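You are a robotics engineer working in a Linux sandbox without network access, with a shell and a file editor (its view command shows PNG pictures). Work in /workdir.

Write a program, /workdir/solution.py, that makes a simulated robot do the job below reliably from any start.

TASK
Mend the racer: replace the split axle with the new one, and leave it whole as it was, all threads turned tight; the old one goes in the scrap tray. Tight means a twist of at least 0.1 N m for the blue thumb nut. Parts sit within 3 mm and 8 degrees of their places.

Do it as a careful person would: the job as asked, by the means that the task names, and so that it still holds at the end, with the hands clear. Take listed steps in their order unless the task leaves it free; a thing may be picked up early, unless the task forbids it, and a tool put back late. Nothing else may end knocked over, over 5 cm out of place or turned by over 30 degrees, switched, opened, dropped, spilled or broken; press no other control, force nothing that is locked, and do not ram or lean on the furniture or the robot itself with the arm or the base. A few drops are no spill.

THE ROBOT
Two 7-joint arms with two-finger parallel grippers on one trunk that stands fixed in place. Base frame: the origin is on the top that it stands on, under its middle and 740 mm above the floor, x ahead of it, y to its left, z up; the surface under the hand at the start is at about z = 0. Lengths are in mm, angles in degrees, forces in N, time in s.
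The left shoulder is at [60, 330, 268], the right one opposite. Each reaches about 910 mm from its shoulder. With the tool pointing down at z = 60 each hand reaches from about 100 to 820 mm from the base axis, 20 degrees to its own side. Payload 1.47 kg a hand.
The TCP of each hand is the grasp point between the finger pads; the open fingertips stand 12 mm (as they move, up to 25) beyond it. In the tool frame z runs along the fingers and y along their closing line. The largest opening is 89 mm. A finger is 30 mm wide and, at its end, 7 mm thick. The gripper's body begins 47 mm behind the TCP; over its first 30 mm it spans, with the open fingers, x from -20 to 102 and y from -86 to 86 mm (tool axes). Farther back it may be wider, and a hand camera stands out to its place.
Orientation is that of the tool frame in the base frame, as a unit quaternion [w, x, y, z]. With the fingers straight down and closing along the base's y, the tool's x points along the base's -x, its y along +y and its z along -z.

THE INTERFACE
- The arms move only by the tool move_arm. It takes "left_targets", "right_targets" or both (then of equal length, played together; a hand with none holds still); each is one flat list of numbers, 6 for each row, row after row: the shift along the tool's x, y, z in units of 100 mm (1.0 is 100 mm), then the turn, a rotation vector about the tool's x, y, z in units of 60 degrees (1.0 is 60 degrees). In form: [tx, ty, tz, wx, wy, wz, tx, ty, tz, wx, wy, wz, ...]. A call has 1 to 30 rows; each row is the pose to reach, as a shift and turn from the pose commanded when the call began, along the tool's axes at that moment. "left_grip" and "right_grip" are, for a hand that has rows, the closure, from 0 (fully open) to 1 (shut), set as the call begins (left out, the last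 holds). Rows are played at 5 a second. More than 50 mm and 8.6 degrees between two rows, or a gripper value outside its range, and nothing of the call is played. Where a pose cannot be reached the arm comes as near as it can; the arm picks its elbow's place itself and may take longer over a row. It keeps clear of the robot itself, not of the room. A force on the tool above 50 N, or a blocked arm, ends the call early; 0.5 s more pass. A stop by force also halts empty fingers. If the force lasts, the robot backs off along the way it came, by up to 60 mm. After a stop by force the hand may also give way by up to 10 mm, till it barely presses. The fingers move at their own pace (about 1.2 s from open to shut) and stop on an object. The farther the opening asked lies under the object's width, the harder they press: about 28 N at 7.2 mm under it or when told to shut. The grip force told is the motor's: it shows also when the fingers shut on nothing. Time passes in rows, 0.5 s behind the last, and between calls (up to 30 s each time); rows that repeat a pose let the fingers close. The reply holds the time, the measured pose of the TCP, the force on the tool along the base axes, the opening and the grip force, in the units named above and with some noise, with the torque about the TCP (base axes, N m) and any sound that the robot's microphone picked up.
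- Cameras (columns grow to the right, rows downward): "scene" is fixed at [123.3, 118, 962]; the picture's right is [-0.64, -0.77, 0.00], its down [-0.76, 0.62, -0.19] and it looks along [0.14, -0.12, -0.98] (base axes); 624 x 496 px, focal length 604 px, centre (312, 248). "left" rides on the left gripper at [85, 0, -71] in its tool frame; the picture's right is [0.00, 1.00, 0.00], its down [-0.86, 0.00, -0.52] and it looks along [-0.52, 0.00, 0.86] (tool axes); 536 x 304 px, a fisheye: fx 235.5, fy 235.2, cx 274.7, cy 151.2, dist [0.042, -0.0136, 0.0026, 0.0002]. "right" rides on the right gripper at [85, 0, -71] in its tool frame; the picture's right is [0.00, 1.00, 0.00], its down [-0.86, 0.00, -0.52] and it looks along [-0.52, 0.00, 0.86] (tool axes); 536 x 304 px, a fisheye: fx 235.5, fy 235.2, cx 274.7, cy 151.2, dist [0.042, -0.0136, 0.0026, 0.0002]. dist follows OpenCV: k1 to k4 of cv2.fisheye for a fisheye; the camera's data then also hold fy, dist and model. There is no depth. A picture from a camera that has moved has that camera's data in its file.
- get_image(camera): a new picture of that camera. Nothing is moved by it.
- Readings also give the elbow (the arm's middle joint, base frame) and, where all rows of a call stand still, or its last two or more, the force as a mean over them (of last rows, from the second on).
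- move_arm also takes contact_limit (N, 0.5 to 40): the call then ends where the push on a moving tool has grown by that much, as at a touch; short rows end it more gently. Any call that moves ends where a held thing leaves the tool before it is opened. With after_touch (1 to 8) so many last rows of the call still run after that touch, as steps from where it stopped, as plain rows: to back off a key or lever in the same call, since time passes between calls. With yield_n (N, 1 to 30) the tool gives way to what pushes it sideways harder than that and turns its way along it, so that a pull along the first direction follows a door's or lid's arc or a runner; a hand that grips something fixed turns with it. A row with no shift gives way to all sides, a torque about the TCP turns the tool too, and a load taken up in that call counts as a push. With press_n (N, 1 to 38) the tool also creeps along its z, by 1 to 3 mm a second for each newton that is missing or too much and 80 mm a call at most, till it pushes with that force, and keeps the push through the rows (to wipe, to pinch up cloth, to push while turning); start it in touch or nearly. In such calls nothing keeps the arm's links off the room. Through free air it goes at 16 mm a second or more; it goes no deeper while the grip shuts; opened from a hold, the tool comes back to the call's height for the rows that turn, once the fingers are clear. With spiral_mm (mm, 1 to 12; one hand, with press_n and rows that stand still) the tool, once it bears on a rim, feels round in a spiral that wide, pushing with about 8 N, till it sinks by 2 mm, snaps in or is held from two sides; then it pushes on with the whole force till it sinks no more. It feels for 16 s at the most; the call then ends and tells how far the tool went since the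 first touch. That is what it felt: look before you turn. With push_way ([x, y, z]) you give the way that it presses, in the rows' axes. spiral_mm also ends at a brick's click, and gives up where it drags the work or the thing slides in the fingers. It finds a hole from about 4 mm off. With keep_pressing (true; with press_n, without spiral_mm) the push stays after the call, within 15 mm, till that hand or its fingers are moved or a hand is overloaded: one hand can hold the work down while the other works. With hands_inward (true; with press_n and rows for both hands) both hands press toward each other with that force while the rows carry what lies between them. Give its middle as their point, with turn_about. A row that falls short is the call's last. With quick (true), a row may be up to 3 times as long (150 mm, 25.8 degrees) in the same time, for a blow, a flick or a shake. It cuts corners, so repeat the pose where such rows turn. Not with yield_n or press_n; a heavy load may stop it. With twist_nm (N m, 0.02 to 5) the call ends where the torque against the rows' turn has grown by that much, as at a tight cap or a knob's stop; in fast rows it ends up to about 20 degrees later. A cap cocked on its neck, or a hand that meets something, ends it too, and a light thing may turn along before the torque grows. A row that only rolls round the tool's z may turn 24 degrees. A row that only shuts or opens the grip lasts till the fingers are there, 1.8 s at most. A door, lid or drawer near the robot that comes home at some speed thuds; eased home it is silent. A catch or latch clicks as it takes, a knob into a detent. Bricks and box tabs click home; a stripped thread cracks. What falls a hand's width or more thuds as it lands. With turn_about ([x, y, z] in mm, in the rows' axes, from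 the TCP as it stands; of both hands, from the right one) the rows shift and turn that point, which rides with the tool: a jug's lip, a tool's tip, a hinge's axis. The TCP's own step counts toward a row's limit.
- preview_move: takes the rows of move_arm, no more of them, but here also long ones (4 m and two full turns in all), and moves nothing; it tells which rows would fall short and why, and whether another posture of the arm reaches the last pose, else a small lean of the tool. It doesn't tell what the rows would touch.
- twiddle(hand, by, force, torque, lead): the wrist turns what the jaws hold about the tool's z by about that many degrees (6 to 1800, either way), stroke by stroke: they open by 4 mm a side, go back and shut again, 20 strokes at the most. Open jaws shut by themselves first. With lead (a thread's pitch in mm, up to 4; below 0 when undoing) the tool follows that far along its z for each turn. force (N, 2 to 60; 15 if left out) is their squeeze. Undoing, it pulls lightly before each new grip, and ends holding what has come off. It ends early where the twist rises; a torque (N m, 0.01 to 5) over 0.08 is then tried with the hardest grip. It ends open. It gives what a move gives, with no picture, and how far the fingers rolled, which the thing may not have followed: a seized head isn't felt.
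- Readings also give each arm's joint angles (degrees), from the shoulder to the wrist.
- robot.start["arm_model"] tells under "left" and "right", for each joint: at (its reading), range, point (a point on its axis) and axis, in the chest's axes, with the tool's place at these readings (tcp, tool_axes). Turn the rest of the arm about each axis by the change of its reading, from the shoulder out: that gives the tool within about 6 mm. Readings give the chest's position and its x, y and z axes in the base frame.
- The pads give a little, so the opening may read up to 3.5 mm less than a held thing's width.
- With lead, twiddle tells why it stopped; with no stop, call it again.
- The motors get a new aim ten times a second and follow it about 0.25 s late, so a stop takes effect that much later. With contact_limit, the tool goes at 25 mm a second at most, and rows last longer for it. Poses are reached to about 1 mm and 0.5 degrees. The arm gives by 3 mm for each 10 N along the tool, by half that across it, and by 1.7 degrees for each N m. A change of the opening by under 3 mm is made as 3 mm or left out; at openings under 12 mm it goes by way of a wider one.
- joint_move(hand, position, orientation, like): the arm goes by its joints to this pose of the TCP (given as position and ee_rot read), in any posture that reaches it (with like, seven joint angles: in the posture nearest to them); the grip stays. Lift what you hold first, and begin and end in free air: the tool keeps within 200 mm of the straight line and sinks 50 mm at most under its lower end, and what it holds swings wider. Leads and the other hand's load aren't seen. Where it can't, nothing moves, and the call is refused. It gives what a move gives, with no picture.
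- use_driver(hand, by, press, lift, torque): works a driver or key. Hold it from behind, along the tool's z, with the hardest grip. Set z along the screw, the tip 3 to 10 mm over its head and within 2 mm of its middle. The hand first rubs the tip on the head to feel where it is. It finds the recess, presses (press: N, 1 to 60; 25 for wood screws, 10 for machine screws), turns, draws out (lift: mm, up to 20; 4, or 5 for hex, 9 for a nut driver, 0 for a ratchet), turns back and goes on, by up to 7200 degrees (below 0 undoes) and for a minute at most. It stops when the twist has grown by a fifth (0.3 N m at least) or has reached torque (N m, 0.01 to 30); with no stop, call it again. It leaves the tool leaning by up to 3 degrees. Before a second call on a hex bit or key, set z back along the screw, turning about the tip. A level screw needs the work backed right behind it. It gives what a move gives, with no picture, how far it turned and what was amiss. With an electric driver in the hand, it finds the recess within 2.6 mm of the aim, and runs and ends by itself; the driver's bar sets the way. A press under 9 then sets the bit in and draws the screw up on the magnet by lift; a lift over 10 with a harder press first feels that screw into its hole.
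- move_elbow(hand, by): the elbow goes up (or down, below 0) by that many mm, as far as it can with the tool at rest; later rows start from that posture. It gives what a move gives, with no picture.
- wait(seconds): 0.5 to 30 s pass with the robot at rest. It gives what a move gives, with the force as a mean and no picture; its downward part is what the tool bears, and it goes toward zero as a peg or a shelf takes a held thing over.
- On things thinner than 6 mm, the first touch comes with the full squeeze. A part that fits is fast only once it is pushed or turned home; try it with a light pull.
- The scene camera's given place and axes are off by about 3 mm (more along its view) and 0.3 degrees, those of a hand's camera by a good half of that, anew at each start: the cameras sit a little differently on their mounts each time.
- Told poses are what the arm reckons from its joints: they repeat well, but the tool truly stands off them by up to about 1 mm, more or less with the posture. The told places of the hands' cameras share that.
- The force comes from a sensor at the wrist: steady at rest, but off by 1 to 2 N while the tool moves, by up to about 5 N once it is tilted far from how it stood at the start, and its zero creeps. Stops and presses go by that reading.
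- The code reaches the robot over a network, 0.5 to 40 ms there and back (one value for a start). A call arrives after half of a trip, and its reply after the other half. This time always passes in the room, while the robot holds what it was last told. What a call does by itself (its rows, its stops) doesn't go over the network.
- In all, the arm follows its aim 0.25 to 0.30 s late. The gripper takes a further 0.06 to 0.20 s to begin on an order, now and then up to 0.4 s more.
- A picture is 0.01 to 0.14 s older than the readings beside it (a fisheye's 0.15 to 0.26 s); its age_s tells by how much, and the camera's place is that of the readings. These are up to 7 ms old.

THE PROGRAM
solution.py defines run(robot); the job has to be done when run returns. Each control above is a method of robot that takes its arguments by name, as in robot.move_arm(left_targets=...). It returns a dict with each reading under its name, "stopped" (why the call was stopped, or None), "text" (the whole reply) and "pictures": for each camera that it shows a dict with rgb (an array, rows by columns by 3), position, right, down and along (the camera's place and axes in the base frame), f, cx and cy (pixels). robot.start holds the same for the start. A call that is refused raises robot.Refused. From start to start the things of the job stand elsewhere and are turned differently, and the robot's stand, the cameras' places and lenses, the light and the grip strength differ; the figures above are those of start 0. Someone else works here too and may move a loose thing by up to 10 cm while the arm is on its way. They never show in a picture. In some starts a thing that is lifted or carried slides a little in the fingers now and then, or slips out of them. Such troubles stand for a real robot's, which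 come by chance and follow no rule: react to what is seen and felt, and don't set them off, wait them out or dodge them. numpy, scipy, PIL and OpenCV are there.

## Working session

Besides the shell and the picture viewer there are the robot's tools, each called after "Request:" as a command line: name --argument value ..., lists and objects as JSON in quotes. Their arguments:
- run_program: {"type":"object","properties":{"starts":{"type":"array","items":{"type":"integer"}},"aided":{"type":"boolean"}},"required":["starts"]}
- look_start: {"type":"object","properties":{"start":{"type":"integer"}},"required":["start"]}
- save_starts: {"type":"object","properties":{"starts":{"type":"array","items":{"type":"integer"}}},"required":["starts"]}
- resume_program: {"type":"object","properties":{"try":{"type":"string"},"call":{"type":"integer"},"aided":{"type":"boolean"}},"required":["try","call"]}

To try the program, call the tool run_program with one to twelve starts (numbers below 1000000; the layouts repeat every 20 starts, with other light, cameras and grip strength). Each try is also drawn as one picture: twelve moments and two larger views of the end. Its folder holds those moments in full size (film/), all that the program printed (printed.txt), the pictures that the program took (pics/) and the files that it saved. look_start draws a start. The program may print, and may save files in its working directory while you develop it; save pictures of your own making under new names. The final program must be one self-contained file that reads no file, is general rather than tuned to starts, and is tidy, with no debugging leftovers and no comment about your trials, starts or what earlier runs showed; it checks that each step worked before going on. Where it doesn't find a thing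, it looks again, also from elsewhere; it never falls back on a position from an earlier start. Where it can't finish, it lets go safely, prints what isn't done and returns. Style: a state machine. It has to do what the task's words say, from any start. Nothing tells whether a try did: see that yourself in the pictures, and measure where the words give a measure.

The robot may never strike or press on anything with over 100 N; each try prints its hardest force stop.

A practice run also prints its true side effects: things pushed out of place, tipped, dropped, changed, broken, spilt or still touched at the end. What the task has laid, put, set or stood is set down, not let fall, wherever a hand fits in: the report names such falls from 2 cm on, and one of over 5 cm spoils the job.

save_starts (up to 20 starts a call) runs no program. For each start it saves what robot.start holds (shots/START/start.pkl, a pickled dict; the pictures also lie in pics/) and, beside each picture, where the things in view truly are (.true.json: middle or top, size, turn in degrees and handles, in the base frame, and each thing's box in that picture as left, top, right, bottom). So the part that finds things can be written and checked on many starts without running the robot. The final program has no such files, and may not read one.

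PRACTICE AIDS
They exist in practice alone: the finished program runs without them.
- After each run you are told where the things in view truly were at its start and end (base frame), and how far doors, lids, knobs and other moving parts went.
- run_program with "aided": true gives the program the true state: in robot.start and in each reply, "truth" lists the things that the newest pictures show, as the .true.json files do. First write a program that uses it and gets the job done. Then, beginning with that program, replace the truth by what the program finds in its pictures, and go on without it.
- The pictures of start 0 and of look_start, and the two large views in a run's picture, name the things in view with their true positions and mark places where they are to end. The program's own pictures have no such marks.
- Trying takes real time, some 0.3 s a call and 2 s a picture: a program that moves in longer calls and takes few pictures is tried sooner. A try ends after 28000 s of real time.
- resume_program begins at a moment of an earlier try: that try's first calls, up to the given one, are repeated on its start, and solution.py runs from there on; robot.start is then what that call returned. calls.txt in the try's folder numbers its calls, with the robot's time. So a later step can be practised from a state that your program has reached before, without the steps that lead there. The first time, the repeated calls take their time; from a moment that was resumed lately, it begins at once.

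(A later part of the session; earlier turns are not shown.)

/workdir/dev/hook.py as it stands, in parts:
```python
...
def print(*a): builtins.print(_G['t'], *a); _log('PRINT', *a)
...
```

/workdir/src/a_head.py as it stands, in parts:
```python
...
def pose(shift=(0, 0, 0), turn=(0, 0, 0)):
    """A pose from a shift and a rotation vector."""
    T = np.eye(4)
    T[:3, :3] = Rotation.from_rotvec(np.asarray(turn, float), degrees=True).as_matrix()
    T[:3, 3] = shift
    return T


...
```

```bash
cd /workdir; cat > dev/lg.py <<'E'
import sys, re
# lg.py run from to [filter of truth names]
run, a, b = sys.argv[1], float(sys.argv[2]), float(sys.argv[3]); names = sys.argv[4].split(',') if len(sys.argv) > 4 else []
mode = sys.argv[5] if len(sys.argv) > 5 else ''
t = 0
for l in open(f'/workdir/runs/{run}/log.txt'):
    m = re.match(r'  #\d+ ([\d.]+) ', l)
    if m: t = float(m[1])
    if not a <= t <= b: continue
    if 'm' in mode and m and 'stopped' not in l and 'heard' not in l and 'reach' not in l: continue
    if 'SHOT' in l:
        h = ' '.join(l.split()[:3]); l = h + ' ' + ' '.join(x for x in re.findall(r'\w+\(.*?\)y-?\d+t\d+', l) if x.split('(')[0] in names)
    if l.startswith('    fit') and 'f' not in mode and l.split()[1] not in names + ['held', 'racer'] and not (l.split()[1] == 'axle' and {'new', 'split'} & set(names)): continue
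    l = l.strip().replace('move_ ', '').replace("'right_grip': ", 'g').replace("'contact_limit': ", 'c').replace(', ', ',').replace('(right hand)', '').replace('the force on the tool changed by as much as was asked', 'touch')
    l = re.sub(r'\.0\b', '', l).replace('-0,', '0,').replace('-0]', '0]')
    if 'j' not in mode: l = re.sub(r' J\[.*,(-?\d+)\]', r' w\1', l, count=1) if ' J[' in l and '["' not in l and "['" not in l else re.sub(r' J\[[^\]]*\]', '', l)
    l = re.sub(r'; the commanded pose.*', '', l)
    print(l[:230])
E
grep STATE runs/013_start0/log.txt | grep -n "seat\|screw_down" ; python dev/lg.py 013_start0 405 565 new,body,wing,chassis | grep -v "STATE choose" | head -120
```

```text
35:STATE seat new axle racer 394.2 # 238
40:STATE seat body racer 457.7 # 281
45:STATE seat wing racer 501.9 # 311
50:STATE seat rear nut racer 533.5 # 332
51:STATE screw_down rear nut racer 547.9 # 342
56:STATE seat front nut racer 664.5 # 394
57:STATE screw_down front nut racer 678.3 # 404
#244 405.3 20 [0.1,0.2,19.4,-0.2,0.1,-0.2] {c3} -> [279.9,-90.8,47.8] F[0.2,0.1,-0.5] Mz 0 o72.5 ["stopped in row 9 : touch
#245 406.2 2 [0,0,-6.7,0,0,0]  -> [279.7,-90.8,54.6] F[0.2,0.6,-0.9] Mz 0 o72.2 w-44
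#246 407.4 3 [-0.3,1.3,0.1,-0.2,0.1,-0.2]  -> [281,-91.4,54.6] F[0.03,0.45,-0.95] Mz -0.01 o72.2 w-44
#247 409.9 20 [0.3,0,19.1,-0.2,0,0] {c3} -> [281.2,-91.2,47.3] F[0.5,-0.2,-0.7] Mz 0.01 o72.2 ["stopped in row 10 : touch
#248 410.8 2 [0,0,-7.2,0,0,0]  -> [281.2,-90.9,54.9] F[-0.1,0.6,-1.2] Mz 0.01 o72.2 w-44
#249 412 3 [1,-0.9,0.4,0,0,0]  -> [280.4,-90.3,54.5] F[-0.16,0.5,-1.19] Mz 0.01 o72.2 w-44
#250 413.1 3 [0.2,-0.1,0,0,0,0]  -> [280.4,-90.3,54.6] F[-0.16,0.47,-1.18] Mz 0.01 o72.2 w-44
#251 414.3 3 [0.2,-0.1,0,0,0,0]  -> [279.7,-89.5,54.4] F[-0.14,0.61,-0.94] Mz 0.01 o72.2 w-44
#252 415.4 3 [-0.2,0.3,0,0,0,0]  -> [280.3,-90.3,54.1] F[-0.04,0.72,-1.05] Mz 0.01 o72.2 w-44
#253 417.6 19 [0.4,0,18.6,-0.1,0.1,0] {c3} -> [280.6,-90.3,48.4] F[0.3,0.2,-0.6] Mz 0.02 o72.5 ["stopped in row 8 : touch
#254 418.5 2 [0,0,-6.1,0,0,0]  -> [280,-89.5,55.1] F[0.6,0.8,-0.5] Mz 0 o72.2 w-44
#255 419.7 3 [-0.4,-1.1,0.6,0,0,0]  -> [279.3,-90.2,54.1] F[0.33,1.08,-0.7] Mz 0.01 o72.2 w-44
#256 420.8 3 [0.2,-0.3,0,0,0,0]  -> [279.3,-90.3,54.1] F[0.32,1.06,-0.73] Mz 0.01 o72.2 w-44
#257 422 3 [0.2,-0.3,0,0,0,0]  -> [278.7,-89.6,54] F[0.85,0.6,-0.45] Mz 0 o72.2 w-44
#258 424 19 [-0.3,0.2,18.5,0,0,0] {c3} -> [278.6,-89.9,49] F[0.3,0.9,-1.1] Mz 0 o74.5 ["stopped in row 8 : touch
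#259 425.5 2 [0,0,-5.5,0,0,0]  -> [278.6,-90,54.4] F[0.4,0.8,-1] Mz 0.01 o75.3 w-44
#260 426.6 3 [-1.1,-0.4,-0.1,-0.1,0.1,0]  -> [277.8,-90.7,55.4] F[0.55,0.92,-1.02] Mz 0.01 o75.3 w-44
#261 427.8 3 [-0.2,0.2,0,0,0,0]  -> [278.8,-91.5,55.1] F[0.62,0.69,-0.92] Mz 0.01 o75.3 w-44
#262 428.9 3 [0.2,-0.4,0,0,0,0]  -> [277.9,-90.9,55] F[0.23,0.69,-0.87] Mz 0.01 o75.3 w-44
#263 431.5 20 [-0.3,0.2,19.5,0.2,-0.2,0.1] {c3} -> [278.1,-91.3,47.1] F[0.7,0.9,-0.5] Mz 0.01 o75.3 ["stopped in row 10 : touch
#264 432.5 2 [0,0,-7.4,0,0,0]  -> [277.9,-91.2,53.7] F[0.3,0.7,-1.2] Mz 0 o75.3 w-44
#265 433.6 3 [-1.1,1,-0.8,0.2,-0.2,0]  -> [278.8,-92,54.7] F[0.57,0.54,-0.95] Mz 0.01 o75.3 w-44
#266 437.8 20 [-0.2,0.1,19.2,-0.1,0.2,0] {c3} -> [279.3,-92.6,39] F[0.4,0.4,0] Mz 0.01 o75.3 ["stopped in row 19 : touch
#267 439 1 [0,0,0,0,0,0] {g0.03} -> [279.3,-92.6,39] F[0.32,0.6,-0.26] Mz 0.01 o86.6 w-43
#268 440.7 6 [-0.3,-0.1,-76,0,0,0]  -> [279.2,-92.5,115.1] F[0.5,1.3,-0.6] Mz 0 o86.6 w-46
STATE inspect new axle racer 440.7 # 268
#269 444.1 14 [58.4,0.8,0.1,0.1,0.1,-89.6] {g0} -> [280.5,-34,114.6] F[0.58,0.9,-0.35] Mz 0 o88.9 w-126
#270 SHOT 40 new(279,-92,29)y90t2 body(372,-6,24)y-90t0 wing(391,-172,16)y-90t0 chassis(280,-30,44)y-90t0
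#271 447.5 14 [0.5,-35.1,-0.3,-0.4,0,89.8] {g0} -> [279.2,-69.5,114.6] F[0.55,0.83,-0.66] Mz -0.01 o88.9 w-43
#272 SHOT 41 new(279,-92,29)y90t2 body(372,-6,24)y-90t0 wing(391,-172,16)y-90t0 chassis(280,-30,44)y-90t0
fit racer [40,41] at [279.9,-30.3,0,0,0,89.9] moved [-1.2,0,0,0,0,0.2] agree 0.92
fit axle [40,41] at [279.7,-92.6,28.5,0,0,89.8] moved [-0.3,0,0,0,0,0] agree 0.94
STATE grasp body racer 447.5 # 272
#273 449.7 6 [45.7,93.2,-0.3,0.2,-0.2,-1] {g0} -> [372.6,-24.6,115.5] F[0.93,1.19,-0.44] Mz 0.01 o88.9 w-46
#274 SHOT 42 new(279,-92,29)y90t2 body(372,-6,24)y-90t0 wing(391,-172,16)y-90t0 chassis(280,-30,44)y-90t0
fit body [42] at [372,-24.6,15.6,0.3,0.1,90.5] moved [-0.4,0.3,0,0,0,0] agree 0.92
#275 451 1 [0,0,0,0,0,0] {g0.2} -> [372.5,-24.7,115.5] F[0.57,0.95,-0.44] Mz 0 o71 w-46
#276 451.7 1 [0,-0.2,14.2,-0.1,-0.1,0.3]  -> [372,-24,101.5] F[0.2,0.2,-0.2] Mz 0 o71 w-45
#277 453.1 4 [-0.7,0.1,39.9,0.3,0.2,-0.2]  -> [372.3,-24.9,61.6] F[0.72,0.95,-0.3] Mz 0.01 o71 w-45
#278 455 7 [0.1,-0.1,30,0,-0.2,0.3] {c5} -> [372.3,-24.6,31.1] F[0.5,0.4,-0.5] Mz 0.01 o71 w-44
#279 456.4 1 [0,0,0,0,0,0] {g0.51} -> [372.3,-24.6,31.2] F[0.43,0.49,-0.19] Mz 0 o53.8 w-44
#280 SHOT 43 new(279,-92,29)y90t2 body(372,-6,24)y-89t0 wing(391,-172,16)y-90t0 chassis(280,-30,44)y-90t0
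fit held [43] at [372.2,-25,14.8,0.9,-0.5,90.6] moved [-0.4,0,-0.4,0,-0.9,0.1] agree 0.96
STATE lift body racer 456.4 # 280
#281 457.7 3 [0,-0.1,-15,0,0,0]  -> [372.2,-24.9,47.2] F[0.3,0.7,-0.9] Mz 0 o53.8 w-44
STATE seat body racer 457.7 # 281
#282 459.1 4 [0,-0.3,-59.1,0,0,0]  -> [371.8,-24.8,105.7] F[0.5,0.8,-1.3] Mz 0.01 o53.8 w-46
#283 461 7 [-9.7,-92,-0.1,-0.3,0,0.6]  -> [280.1,-34.9,106.2] F[0.6,0.5,-1] Mz 0.01 o53.8 w-39
#284 462.1 3 [-0.4,-0.2,4.2,-0.2,-0.1,0.1]  -> [280.1,-35.7,101.8] F[0.7,0.77,-1.02] Mz 0.01 o53.8 w-38
#285 SHOT 44 new(279,-92,29)y90t2 body(280,-17,94)y-90t1 wing(391,-172,16)y-90t0 chassis(280,-30,44)y-90t0
fit held [44] at [280.1,-36.4,85,0.9,-1.1,90.1] moved [-0.2,0,-0.4,0,-0.6,0] agree 0.96
#286 463.5 3 [0.4,-0.2,4.8,0.1,0.2,0.1]  -> [279.6,-34.8,97.3] F[0.26,0.64,-1.01] Mz 0 o53.8 w-38
#287 464.6 3 [-0.3,0.2,0,0,0,0]  -> [280.3,-35.5,97] F[0.26,0.65,-1.01] Mz 0 o53.8 w-38
#288 465.8 3 [0.1,-0.2,0,0,0,0]  -> [280.3,-35.4,97.1] F[0.29,0.68,-1.03] Mz 0.01 o53.8 w-38
#289 466.9 3 [0.1,-0.2,0,0,0,0]  -> [280.3,-35.4,97.1] F[0.24,0.67,-1.03] Mz 0.01 o53.8 w-38
#290 468.1 3 [0.1,-0.2,0,0,0,0]  -> [279.3,-34.8,97] F[0.54,0.57,-1.26] Mz 0 o53.8 w-38
#291 472.8 21 [-0.3,0.2,20.5,0.2,0,-0.2] {c3} -> [279.5,-35.4,77.1] F[0.3,0.6,-1.1] Mz 0.01 o53.8 w-38
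#292 477.1 18 [-0.2,0.2,17.5,0.2,0,-0.2] {c3} -> [279.9,-35.1,61.4] F[0.5,1,0.1] Mz 0.02 o53.8 ["stopped in row 18 : touch
#293 478.2 1 [0,0,0,0,0,0] {g0.27} -> [279.9,-35.1,61.4] F[0.43,0.82,-0.24] Mz 0.01 o65.1 w-37
#294 479.6 4 [0,-0.3,-53.6,0,0,0]  -> [279.8,-35.3,115.6] F[0.3,0.4,-0.5] Mz 0 o65.1 w-40
STATE inspect body racer 479.6 # 294
#295 482.9 14 [0,0.1,0.6,-0.1,-0.4,-89.9] {g0} -> [279.9,-34.9,114.8] F[0.27,0.85,-0.78] Mz 0 o88.9 w-127
#296 SHOT 45 new(279,-92,29)y90t2 body(280,-16,54)y-90t0 wing(391,-172,16)y-90t0 chassis(280,-30,44)y-90t0
#297 486.3 14 [-0.1,-35.4,-0.1,-0.2,0.2,89.9] {g0} -> [280.1,-71.4,114.5] F[0.32,0.58,-0.56] Mz 0.01 o88.9 w-45
#298 SHOT 46 new(279,-92,29)y90t2 body(280,-16,54)y-90t0 wing(391,-172,16)y-90t0 chassis(280,-30,44)y-90t0
fit racer [45,46] at [279.6,-29.9,0,0,0,89.9] moved [0.4,0.3,0,0,0,0] agree 0.92
fit body [45,46] at [279.6,-34.8,46,0,0,89.9] moved [0.1,0,0,0,0,0] agree 0.92
fit axle [45,46] at [279.5,-92.3,28.5,0,0,90.1] moved [-0.5,0,0,0,0,0.1] agree 0.95
STATE grasp wing racer 486.3 # 298
#299 489.3 8 [-122,111.2,-0.8,0.1,-0.1,0.1] {g0} -> [391.1,-193,115.3] F[0.6,0.37,-0.53] Mz 0 o88.9 w-67
#300 SHOT 47 new(279,-92,29)y90t2 body(280,-16,54)y-90t0 wing(391,-172,16)y-90t0 chassis(280,-30,44)y-90t0
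fit wing [47] at [391,-193.3,16.3,0.1,0.1,89.9] moved [0.1,0,0,0,0,-0.1] agree 0.99
#301 490.6 1 [0,0,0,0,0,0] {g0.18} -> [390.9,-192.9,115.2] F[0.28,0.51,-0.56] Mz 0 o72.9 w-67
#302 491.6 2 [-0.5,0.3,45.1,0.1,-0.1,0.1]  -> [391,-193.6,70.3] F[0.3,0.6,-0.2] Mz 0 o72.9 w-68
#303 492.7 3 [0.3,0.2,7.5,0,0,0.1]  -> [391.1,-193.4,63.1] F[0.35,0.92,-0.59] Mz 0.01 o72.9 w-67
#304 494.7 7 [0,0,30.3,0.1,-0.1,-0.4] {c5} -> [391.5,-193.3,32.2] F[0.3,0.5,-0.4] Mz 0.01 o72.9 w-68
#305 495.8 3 [0,-0.3,0,0,0,0]  -> [391.7,-193.3,32.5] F[0.25,0.57,-0.47] Mz 0.01 o72.9 w-68
#306 497 3 [0,-0.4,0,0,0,0]  -> [390.9,-192.7,32.5] F[0.69,0.63,-0.59] Mz 0 o72.9 w-68
#307 498.1 3 [-0.4,0.1,0,0,0,0]  -> [390.4,-193.5,32.2] F[0.53,0.5,-0.26] Mz 0.01 o72.9 w-68
#308 499.3 3 [0.1,0.4,0,0,0,0]  -> [391,-194.2,32.2] F[0.57,0.69,-0.57] Mz 0.01 o72.9 w-68
#309 500.6 1 [0,0,0,0,0,0] {g0.48} -> [391.8,-193.1,32.3] F[0.31,0.93,-0.3] Mz 0.01 o56.2 w-68
#310 SHOT 48 new(279,-92,29)y90t2 body(280,-16,54)y-90t0 wing(392,-172,16)y-90t0 chassis(280,-30,44)y-90t0
fit held [48] at [391.7,-193.2,16.2,0.9,-0.6,90.1] moved [-0.1,0.1,0.4,0.1,-0.9,0.1] agree 0.87
STATE lift wing racer 500.6 # 310
#311 501.9 3 [0,0,-15,0,0,0]  -> [391.4,-193,47.4] F[0.1,0.8,-0.8] Mz 0 o56.2 w-68
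STATE seat wing racer 501.9 # 311
#312 503.2 4 [0.1,-0.1,-58.7,0,0,0]  -> [391.6,-193,106.2] F[0.4,0.8,-0.3] Mz 0.01 o56.2 w-67
#313 505.6 9 [75.3,-112,0.2,-0.2,0.2,0.2]  -> [278.8,-117.8,106.2] F[0.2,0.6,-0.6] Mz 0 o56.2 w-50
#314 506.7 3 [0,0.7,4.7,-0.2,0.2,0.1]  -> [279.8,-117.3,101.2] F[0.17,0.91,-0.66] Mz 0.01 o56.2 w-50
#315 SHOT 49 new(279,-92,29)y90t2 body(280,-16,54)y-90t0 wing(280,-96,85)y-90t0 chassis(280,-30,44)y-90t0
fit held [49] at [279.8,-116.5,85.7,0.4,-0.3,89.8] moved [0.8,0,0.6,0,0.5,0.1] agree 0.90
#316 508 3 [-0.6,-0.3,4.7,0.1,-0.1,-0.3]  -> [279.4,-118.2,96.8] F[0.38,0.45,-0.55] Mz 0.02 o56.2 w-50
#317 512.8 21 [0.3,0,20.3,0.1,-0.1,0.2] {c3} -> [280,-118.1,78.3] F[0.2,0.2,0.1] Mz 0.01 o56.2 ["stopped in row 21 : touch
#318 513.7 1 [0,0,0,0,0,0] {g0.24} -> [280,-118.1,78.2] F[0.21,0.39,-0.16] Mz 0.01 o66.7 w-50
#319 514.9 3 [0.1,0.1,-36.8,0,0,0]  -> [279.7,-118.1,115.1] F[0.2,1,-0.7] Mz 0 o66.7 w-51
STATE inspect wing racer 514.9 # 319
#320 518.2 14 [83.2,0.1,0.5,0.3,-0.1,-89.7] {g0} -> [280.3,-35.6,115] F[0.38,0.8,-0.27] Mz 0.02 o88.9 w-127
#321 SHOT 50 new(279,-92,29)y90t2 body(280,-17,54)y-90t0 wing(280,-97,62)y-90t0 chassis(280,-30,44)y-90t0
#322 521.6 14 [0.4,-34.3,0.1,-0.1,0.3,89.5] {g0} -> [279.4,-69.4,114.8] F[0.16,0.81,-0.55] Mz 0.01 o88.9 w-44
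#323 SHOT 51 new(279,-92,29)y90t2 body(280,-17,54)y-90t0 wing(280,-97,62)y-90t0 chassis(280,-30,44)y-90t0
fit racer [50,51] at [279.8,-30.4,0,0,0,90.2] moved [-0.5,-0.2,0,0,0,0.3] agree 0.93
fit wing [50,51] at [280.3,-118.6,62,0,0,90.4] moved [-0.3,-0.2,0,0,0,0.2] agree 0.89
fit body [50,51] at [279.8,-35.1,46,0,0,90.1] moved [0.2,0,0,0,0,-0.1] agree 0.95
fit axle [50,51] at [279.6,-92.7,28.5,0,0,90.2] moved [-0.3,0.4,0,0,0,0] agree 0.93
STATE grasp rear nut racer 521.6 # 323
#324 525.3 10 [-87.5,57.5,-0.2,0,0.5,59.6] {g0} -> [336.9,-156.4,115.1] F[0.21,0.53,-0.41] Mz 0.01 o88.9 w-3
#325 SHOT 52 new(279,-92,29)y90t2 body(280,-17,54)y-90t0 wing(280,-97,62)y-90t0 chassis(280,-30,44)y-90t0
#326 526.9 1 [0,0,0,0,0,0] {g0.52} -> [336.9,-156.3,115.1] F[0.09,0.68,-0.39] Mz 0.01 o42.5 w-3
#327 527.7 1 [-0.4,0.3,9.7,-0.3,0.2,0]  -> [336.8,-157,105.1] F[0.2,0.8,-0.3] Mz 0.01 o42.5 w-2
#328 529 4 [-0.1,-0.4,38.6,0.2,0.1,0.1]  -> [336.8,-156.6,66.5] F[0.54,0.79,-0.6] Mz 0.01 o42.5 w-1
#329 531 7 [-0.4,0,30,0,-0.4,0] {c5} -> [336.9,-156.3,36.4] F[0.3,0.6,0] Mz 0 o42.5 w1
#330 532.3 1 [0,0,0,0,0,0] {g0.83} -> [336.8,-156.3,36.3] F[0.05,0.68,-0.31] Mz 0.01 o25 w1
#331 SHOT 53 new(279,-92,29)y90t2 body(280,-16,54)y-90t0 wing(286,-157,14)y100t168 chassis(280,-30,44)y-90t0
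fit held [53] at [336.9,-156.2,15.2,0.1,-0.1,30.3] moved [0.1,0,-0.3,0,0,0] agree 1.00
STATE lift rear nut racer 532.3 # 331
#332 533.5 3 [0,0,-15,0,0,0]  -> [336.6,-156.7,51.8] F[0.2,0.6,-0.9] Mz 0.01 o25 w0
STATE seat rear nut racer 533.5 # 332
#333 534.9 4 [0.1,-0.1,-57,0,0,0]  -> [336.4,-156.4,108.6] F[0.1,0.7,-0.5] Mz 0 o25 w-2
#334 539.2 19 [-7.4,-99.3,-0.1,0.2,-0.2,-149.9]  -> [280.8,-74.4,109.2] F[0.1,0.7,-0.8] Mz 0.01 o25 w-131
#335 540.4 3 [0.8,0.1,4.9,0,-0.1,0.1]  -> [279.3,-74.8,103.3] F[0.05,0.84,-0.67] Mz 0.01 o25 w-131
```

```bash
cd /workdir && wc -l src/*.py && cat src/g_job.py
```

```text
   64 src/a_head.py
   48 src/b_solids.py
   77 src/c_parts.py
  194 src/d_vision.py
   63 src/e_search.py
  101 src/f_arm.py
  438 src/g_job.py
  985 total
# ------------------------------------------------------------------------------------------------ the job

HOVER = 115.0       # TCP height for a close look
LOOKOUT = 300.0     # TCP height for a wide look
WRIST = 135.0       # a stroke turns the last joint between minus and plus this
TIGHT = 0.17        # N m, well over the twist asked for
ATTEMPTS = 8        # at each move of a part
IN_HAND = (1, 0.3, 3, 0.3, 4, 0.3)      # spreads of a held part's slide; the pads leave it three ways to go
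PECKS = [(0, 0)] + [(r * np.cos(a), r * np.sin(a)) for r, n in ((1.4, 6), (2.8, 10)) for a in np.arange(n) * 2 * np.pi / n]


class Job:
    """The state machine. Each state is a method that returns the next one; Trouble leads to recover."""

    def __init__(self, robot):
        self.robot = robot
        self.arm, self.idle_arm = Arm(robot, 'right'), Arm(robot, 'left')
        self.mount = inverse(self.arm.tool) @ told_camera(robot.start['pictures']['right'])
        self.front_nut = Part('front nut', NUT, (34, 0, 63), width=25.3, depth=20.8, entry=7.5, period=0)
        self.rear_nut = Part('rear nut', NUT, (-44, 0, 68), width=25.3, depth=20.8, entry=7.5, period=0)
        self.wing = drawn_in_place('wing', WING, (-88, 0, 62), width=56.2, depth=16.5, entry=15)
        self.body = drawn_in_place('body', BODY, (-5, 0, 46), width=53.8, depth=16, entry=32)
        self.old_axle = Part('split axle', AXLE, (-62, 0, 28.5), width=75.4, depth=10, entry=13, period=180)
        self.new_axle = Part('new axle', AXLE, (-62, 0, 28.5), width=75.4, depth=10, entry=13, period=180, squeeze=6.5)
        self.new_axle.mounted = False
        self.nuts = [self.front_nut, self.rear_nut]
        self.covers = self.nuts + [self.wing, self.body]
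        self.parts = self.covers + [self.old_axle, self.new_axle]
        self.racer, self.tray = Thing('racer', []), Thing('scrap tray', TRAY, period=180)
        self.wide_shots = []                            # they show where the board is bare
        self.spots = {}                                 # where the parts are laid aside
        self.undone = {nut: 0.0 for nut in self.nuts}   # how far each nut has been turned off
        self.loose_nuts = set()
        self.part = self.goal = None                    # the move at hand: to 'board', 'tray' or 'racer'
        self.in_hand = self.first_seen = None           # the held part's pose in the tool frame: true, and as first fitted
        self.unloaded = 0.0                             # the force reading with nothing in the fingers
        self.troubles = 0

    def run(self):
        state = self.make_room
        while state:
            try:
                state = state()
            except (Trouble, self.robot.Refused) as trouble:
                print(f'{state.__name__}: {trouble}')
                self.troubles += 1
                state = self.recover if self.troubles < ATTEMPTS else None if state == self.give_up else self.give_up

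    # ---- seeing

    def look(self):
        picture = self.robot.get_image(camera='right')['pictures']['right']
        return Shot(picture, self.arm.tool @ self.mount, placed(self.arm.tool, finger_shape(self.arm.opening)))

    def look_from(self, view):
        self.travel(view, rest=2, opening=OPEN)
        return self.look()

    def look_at_scene(self):
        picture = self.robot.get_image(camera='scene')['pictures']['scene']
        return Shot(picture, told_camera(picture))

    def place_racer(self, T):
        """Note the racer's pose, and with it its present shape and the poses of the parts on it."""
        mounted = [part for part in self.parts if part.mounted]
        self.racer.shape = CHASSIS + [solid for part in mounted for solid in placed(part.home, part.shape)]
        self.racer.pose = T
        for part in mounted:
            part.pose = None if T is None else T @ part.home

    def solids_but(self, thing):
        """All that is known to be on the table, other than the thing."""
        rest = [other for other in self.parts + [self.tray] if other is not thing]
        if thing is self.racer:
            return [solid for other in rest if other is self.tray or not other.mounted for solid in other.solids()]
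        chassis = [] if self.racer.pose is None else placed(self.racer.pose, CHASSIS)
        return chassis + [solid for other in rest for solid in other.solids()]

    def sightings(self, thing):
        """Poses at which the thing may be: where it last was, then what ever wider looks turn up."""
        def likely(shot, centre, half):
            return [T for score, T in search(shot, thing, centre, half, self.solids_but(thing)) if score > 1.15]

        if thing.pose is not None:
            last = thing.pose[:3, 3]
            yield thing.pose
            yield from likely(self.look_from(upright(*last[:2], 200, 180)), last, 130)
        yield from likely(self.look_at_scene(), (350, 0), 450)
        for y in (-200, 0, 200, -400):
            shot = self.look_from(upright(330, y, LOOKOUT, 180))
            self.wide_shots.append(shot)
            yield from likely(shot, (300, y), 200)
            yield from likely(self.look_at_scene(), (350, 0), 450)

    def find(self, thing):
        """Have a close look at a loose thing, and search for it if it isn't where it was."""
        for T in self.sightings(thing):
            for _ in range(3):
                view = self.grip_on(thing, T) if thing in self.parts else upright(*T[:3, 3], 180)
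                shot = self.look_from(shifted(view, view[:3, 2] * (view[2, 3] - HOVER)))
                seen, agreement, _ = fit([shot], thing.shape, T, spread(thing, PLANAR), self.solids_but(thing))
                if agreement < 0.5:
                    break
                if apart(seen, T) < 8:
                    thing.pose = seen
                    return
                T = seen
        raise Trouble(f'the {thing.name} is nowhere to be seen')

    def free_spot(self, part):
        """The nearest place on the board where the part has room all round."""
        plan = Plan(None, self.racer.pose[:3, 3], 400, BOARD, 3.0)
        bare = np.zeros((plan.size, plan.size), np.uint8)
        for plan.shot in self.wide_shots:
            bare[plan.view([plan.shot.maps['board'] * plan.shot.visible()])[..., 0] > 0.5] = 1
        bare = cv2.morphologyEx(bare, cv2.MORPH_CLOSE, np.ones((2, 2), np.uint8))
        reserved = [solid for other, T in self.spots.items() if other is not part and self.new_axle.mounted <= (not other.mounted)
                    for solid in placed(T, other.shape)]
        plan.cover(bare, self.solids_but(part) + placed(self.racer.pose @ part.home, part.shape) + reserved, 0)
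        room = cv2.distanceTransform(bare, cv2.DIST_L2, 5) * plan.step
        lying = flat(*self.racer.pose[:2, 3], part.rest, heading(self.racer.pose))
        footprint = plan.cover(np.zeros_like(bare), placed(lying, part.shape), 1)
        margin = int(part.radius / plan.step) + 1
        middle = slice(plan.size // 2 - margin, plan.size // 2 + margin + 1)
        room = cv2.erode(room, footprint[middle, middle])
        places = plan.place(*np.indices(room.shape))
        cost = np.linalg.norm(places - part.pose[:3, 3], axis=2) - 20 * np.minimum(room, 32)
        cost[np.linalg.norm(places[..., :2] - self.arm.shoulder, axis=2) < 230] = np.inf
        best = np.unravel_index(np.argmin(cost), cost.shape)
        if room[best] < 15:
            raise Trouble(f'there is no room for the {part.name}')
        return flat(*places[best][:2], part.rest, heading(lying))

    def see_in_hand(self, guess):
        """The held part's pose in the tool frame as a new picture shows it, and how many pixels that is off the guess."""
        part, shot, guess = self.part, self.look(), self.arm.tool @ guess
        squashed = placed(np.diag([1, min(self.arm.opening / part.width, 1), 1, 1]), part.shape)
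        T, agreement, _ = fit([shot], squashed, guess, spread(part, IN_HAND), self.solids_but(part))
        if agreement < 0.35 or not self.arm.holds(part):
            raise Trouble(f'the {part.name} is not in the fingers as it should be')
        before, after = (shot.pixels(apply(pose, corners(part.shape))) for pose in (guess, T))
        return inverse(self.arm.tool) @ T, np.linalg.norm(after - before, axis=1).mean()

    def follow_slide(self):
        """Take up whatever the held part has slid since it was last seen."""
        seen, pixels = self.see_in_hand(self.first_seen)
        if pixels > 1.3:
            distance, angle = gap(seen, self.first_seen)
            print(f'the {self.part.name} slid by {distance:.1f} mm and {angle:.1f} degrees')
            self.in_hand = self.in_hand @ inverse(self.first_seen) @ seen
            self.first_seen = seen

    # ---- moving

    def grip_on(self, part, T):
        """The tool's pose on a part at T: the turn that suits the wrist, leaning outward close to the shoulder."""
        turns = [T @ flat(0, 0, 0, yaw) for yaw in (0, 180)]
        limit = 150 if part.period == 360 else 90
        T = min(turns, key=lambda turn: max(abs(self.arm.wrist_at(turn @ part.grip)), limit))
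        outward = T[:2, 3] - self.arm.shoulder
        lack = max(0.0, 205 - np.linalg.norm(outward))
        x, y = T[:2, :2].T @ outward / np.linalg.norm(outward)
        if part.mounted or lack == 0:
            return T @ part.grip
        pitch = np.clip(0.22 * lack * x / max(x * x, 0.25), -30, 30)
        return T @ pose(turn=(np.clip(-0.22 * lack * y ** 3, -7, 7), pitch, 0)) @ part.grip

    def travel(self, target, **options):
        """Go up, across and down to the pose, just high enough to clear what lies under the way."""
        arm = self.arm
        load = [('', box((-16, 16), (-50, 50), (25,)))] + (placed(self.in_hand, self.part.shape) if self.in_hand is not None else [])
        load = np.vstack([corners(load) @ T[:3, :3].T for T in (arm.tool, target)])
        start, way = arm.tool[:2, 3], target[:2, 3] - arm.tool[:2, 3]
        points = corners(self.solids_but(self.part if self.in_hand is not None else None) + [('', np.array([[*start, 35]]))])
        shares = np.clip((points[:, :2] - start) @ way / (way @ way + 1e-6), 0, 1)
        near = np.linalg.norm(start + shares[:, None] * way - points[:, :2], axis=1) < np.linalg.norm(load[:, :2], axis=1).max() + 45
        level = max(points[near, 2].max() + 10 - load[:, 2].min(), target[2, 3])
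        step = 30 if self.in_hand is None else 15
        if arm.tool[2, 3] < level - 2:
            arm.go(at_height(arm.tool, level), step=step)
        if target[2, 3] < level - 2:
            arm.go(at_height(target, level), step=step)
        arm.go(target, step=step, **options)

    def tool_for(self, T):
        """The tool's pose that puts the held part at T, or at a turn of T that looks the same and suits the wrist."""
        period = self.part.period or 15
        poses = [T @ flat(0, 0, 0, yaw) @ inverse(self.in_hand) for yaw in range(0, 360, period)]
        liked = -WRIST if self.part in self.nuts and self.goal == 'racer' else 0
        return min(poses, key=lambda tool: abs(self.arm.wrist_at(tool) - liked))

    def regrip(self, wrist):
        """Let go of the nut, turn the wrist back and take it again."""
        self.arm.fingers(self.part.width + 9)
        self.arm.roll(wrist - self.arm.joints[6], rest=1)
        self.unloaded = self.arm.force[2]
        self.arm.fingers(self.part.shut)
        if not self.arm.holds(self.part):
            raise Trouble(f'the {self.part.name} is no longer between the fingers')

    def comes_free(self, by):
        """Lift the part a little; if the racer hangs on it, lower it again."""
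        self.arm.rise(by, step=3, rest=3)
        if self.arm.force[2] > self.unloaded - 1.8:
            return True
        self.arm.rise(-by, step=3)
        return False

    def let_go(self):
        self.part.pose = self.arm.tool @ self.in_hand
        self.in_hand = None
        self.arm.fingers(min(self.part.width + 11, OPEN))
        self.arm.rise(max(HOVER - self.arm.tool[2, 3], 25))

    def lower_onto(self, T):
        """Bring the held part to T and lower it till it bears there; then let go."""
        self.travel(shifted(self.tool_for(T), (0, 0, 35)), rest=2)
        self.follow_slide()
        tool = self.tool_for(T)
        clear = self.arm.move(shifted(tool, (0, 0, 4)), step=4, contact_limit=4)
        touched = not self.arm.move(shifted(tool, (0, 0, -10)), step=1, contact_limit=3) if clear else True
        if not self.arm.holds(self.part) or not touched or self.arm.tool[2, 3] > tool[2, 3] + 6:
            self.spots.pop(self.part, None)
            raise Trouble(f'the {self.part.name} did not come to rest where it should')
        self.let_go()

    # ---- states

    def make_room(self):
        """Park the left arm, and bring the right one into its working posture."""
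        for arm in (self.idle_arm, self.arm):
            arm.go(at_height(arm.tool, max(arm.tool[2, 3], 360)), opening=OPEN)
        self.idle_arm.move(upright(300, 480, 360, 180))
        self.arm.repose(upright(350, -330, 380, 180), POSTURE)
        return self.find_racer

    def find_racer(self):
        """Find the racer, and from four sides measure both its place and the camera's on the hand."""
        self.place_racer(None)
        for T in self.sightings(self.racer):
            shot = self.look_from(upright(*apply(T, (0, -40, 0))[:2], 220, heading(T) + 90))
            T, agreement, _ = fit([shot], self.racer.shape, T)
            if agreement < 0.5:
                continue
            self.place_racer(T)
            views = ((-5, 90), (-25, 0), (-5, -90), (15, -160))
            shots = [self.look_from(T @ upright(x, 0, HOVER, yaw)) for x, yaw in views] + [shot]
            T, agreement, change = fit(shots, self.racer.shape, T, calibrate=True)
            if agreement > 0.5:
                self.mount = self.mount @ change
                self.place_racer(T)
                self.wide_shots += shots
                return self.survey
        raise Trouble('the racer is nowhere to be seen')

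    def survey(self):
        """Find the tray and the new axle, and choose where to lay the parts, the largest first."""
        for thing in (self.tray, self.new_axle):
            found = search(self.wide_shots[-1], thing, self.racer.pose[:3, 3], 350, self.solids_but(thing))
            if found and found[0][0] > 1.4:
                thing.pose = found[0][1]
            else:
                self.find(thing)
        self.wide_shots.append(self.look_at_scene())
        for part in reversed(self.covers):
            self.spots[part] = self.free_spot(part)
        return self.inspect

    def inspect(self):
        """Measure the racer anew, and see that each part on it is in its place."""
        T = self.racer.pose
        self.place_racer(T)
        if self.arm.joints[0] < 10:
            self.arm.rise(130, step=30)
            self.arm.repose(T @ upright(-5, 0, 250, 90), POSTURE)
        shots = [self.look_from(T @ upright(x, 0, HOVER, yaw)) for x, yaw in ((-5, 90), (-40, 0))]
        T, agreement, _ = fit(shots, self.racer.shape, T, others=self.solids_but(self.racer))
        if agreement < 0.45:
            raise Trouble('the racer does not look as it should')
        self.place_racer(T)
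        for part in self.parts:
            if part.mounted:
                part.pose, _, _ = fit(shots, part.shape, part.pose, spread(part, (2, 2, 0, 0, 0, 2)), self.solids_but(part), reaches=(5, 3, 2))
        return self.choose

    def choose(self):
        """Take the racer apart down to the axle, then build it up in the reverse order."""
        removals = [(part, 'board') for part in self.covers if part.mounted and not self.new_axle.mounted]
        if self.old_axle.mounted or apart(self.old_axle.pose, self.tray.pose) > 45:
            removals.append((self.old_axle, 'tray'))
        fittings = [(part, 'racer') for part in [self.new_axle] + self.covers[::-1] if not part.mounted or part in self.loose_nuts]
        if not removals + fittings:
            return self.finish
        move = (removals + fittings)[0]
        if move != (self.part, self.goal):
            self.troubles = 0
        self.part, self.goal = move
        if self.goal == 'tray':
            self.find(self.tray)
        return self.grasp

    def grasp(self):
        """Come down over the part, close the fingers, and see that they have it."""
        arm, part = self.arm, self.part
        if not part.mounted:
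            self.find(part)
        grip = self.grip_on(part, part.pose)
        arm.fingers(min(part.width + 17, OPEN))
        self.travel(grip @ pose((0, 0, -30)), rest=2)
        self.unloaded = arm.force[2]
        if not arm.move(grip, step=5, contact_limit=5):
            raise Trouble(f'the fingers met something on their way to the {part.name}')
        arm.settle(grip)
        arm.fingers(part.shut)
        if not arm.holds(part):
            raise Trouble(f'the fingers missed the {part.name}')
        in_hand = inverse(grip) @ part.pose
        self.first_seen, pixels = self.see_in_hand(in_hand)
        if pixels > 6:
            raise Trouble(f'the {part.name} lies off the middle of the fingers')
        self.in_hand = in_hand
        if part in self.nuts and part.mounted:
            return self.screw_down if self.goal == 'racer' else self.unscrew
        return self.lift

    def unscrew(self):
        """Turn the nut off, stroke by stroke, till a light pull finds it free."""
        arm, nut = self.arm, self.part
        self.loose_nuts.add(nut)
        while self.undone[nut] < 12 * 360:
            self.regrip(WRIST)
            angle = -WRIST - arm.joints[6]
            if not arm.roll(angle, angle * PITCH / 360):
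                raise Trouble(f'turning the {nut.name} was stopped')
            self.undone[nut] -= angle
            if self.undone[nut] > 5 * 360 and self.comes_free(3):
                return self.lift
        raise Trouble(f'the {nut.name} does not come off')

    def lift(self):
        """Lift the part clear of where it sat."""
        part = self.part
        if part.mounted and not self.comes_free(6):
            raise Trouble(f'the {part.name} sticks')
        self.arm.rise(part.entry if part.mounted else 15, step=6)
        part.mounted = False
        self.place_racer(self.racer.pose)
        return self.seat if self.goal == 'racer' else self.lay_down

    def lay_down(self):
        """Set the part down in the tray, or on its spot on the board."""
        part = self.part
        if self.goal == 'tray':
            self.lower_onto(flat(*self.tray.pose[:2, 3], part.rest + 4, heading(self.tray.pose)))
        else:
            if part not in self.spots:
                self.spots[part] = self.free_spot(part)
            self.lower_onto(self.spots[part])
        self.find(part)
        return self.inspect

    def seat(self):
        """Lower the part into its place by touch, feeling round about if it catches."""
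        arm, part = self.arm, self.part
        home = self.racer.pose @ part.home
        self.travel(shifted(self.tool_for(home), (0, 0, part.entry + 8)), rest=2)
        self.follow_slide()
        seated = self.tool_for(home)
        depth = part.entry if part in self.nuts else 0
        for dx, dy in PECKS:
            arm.settle(shifted(seated, (dx, dy, part.entry + 3)))
            arm.move(shifted(seated, (dx, dy, depth - 3)), step=1, contact_limit=3)
            if not arm.holds(part):
                raise Trouble(f'the {part.name} left the fingers')
            if arm.tool[2, 3] < seated[2, 3] + depth + 1.5:
                part.mounted = True
                if part in self.nuts:
                    return self.screw_down
                self.let_go()
                return self.inspect
            arm.go(at_height(arm.tool, seated[2, 3] + part.entry + 3), step=4)
        raise Trouble(f'the {part.name} does not go into its place')

    def screw_down(self):
        """Run the nut down till the twist rises, then tighten it in small steps."""
        arm, nut = self.arm, self.part
        for _ in range(14):
            angle = WRIST - arm.joints[6]
            if not arm.roll(angle, angle * PITCH / 360, rate=12, twist_nm=0.05) or arm.twist > 0.07:
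                break
            self.regrip(-WRIST)
        else:
            raise Trouble(f'the {nut.name} does not take on its thread')
        for _ in range(40):
            if arm.joints[6] > WRIST + 15:
                self.regrip(0)
            arm.roll(4, rest=2)
            if arm.twist >= TIGHT:
                self.loose_nuts.discard(nut)
                self.let_go()
                return self.inspect
        raise Trouble(f'the {nut.name} does not get tight')

    def recover(self):
        """Get the hand free: lay aside what it still holds, or note where that was lost."""
        arm, part = self.arm, self.part
        self.arm.read(self.robot.wait(seconds=1.0))
        if self.in_hand is not None and arm.holds(part) and not part.mounted:
            arm.rise(20)
            self.spots[part] = self.free_spot(part)
            self.lower_onto(self.spots[part])
        elif self.in_hand is not None:
            if not part.mounted:
                T = arm.tool @ self.in_hand
                part.pose = flat(*T[:2, 3], part.rest, heading(T))
            self.in_hand = None
        arm.fingers(min(arm.opening + 20, OPEN))
        arm.go(at_height(arm.tool, max(arm.tool[2, 3], HOVER)))
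        arm.fingers(OPEN)
        return self.make_room if self.racer.pose is None else self.survey if not self.spots else self.inspect

    def finish(self):
        self.arm.rise(150, step=30)
        print('The racer has its new axle and is whole again, its nuts are tight, and the split axle is in the scrap tray.')

    def give_up(self):
        """Let go safely, and tell what is left undone."""
        missing = [part.name for part in [self.new_axle] + self.covers if not part.mounted]
        print('Not done. Off the racer:', ', '.join(missing) or 'nothing', '- not tight:', ', '.join(nut.name for nut in self.loose_nuts) or 'nothing',
              '- the split axle is', 'still in the racer' if self.old_axle.mounted else 'out')
        if self.in_hand is not None and self.arm.holds(self.part):
            self.arm.move(at_height(self.arm.tool, 20), step=2, contact_limit=3)
        self.arm.fingers(min(self.arm.opening + 15, OPEN))
        self.arm.move(at_height(self.arm.tool, 250))


def run(robot):
    Job(robot).run()
```

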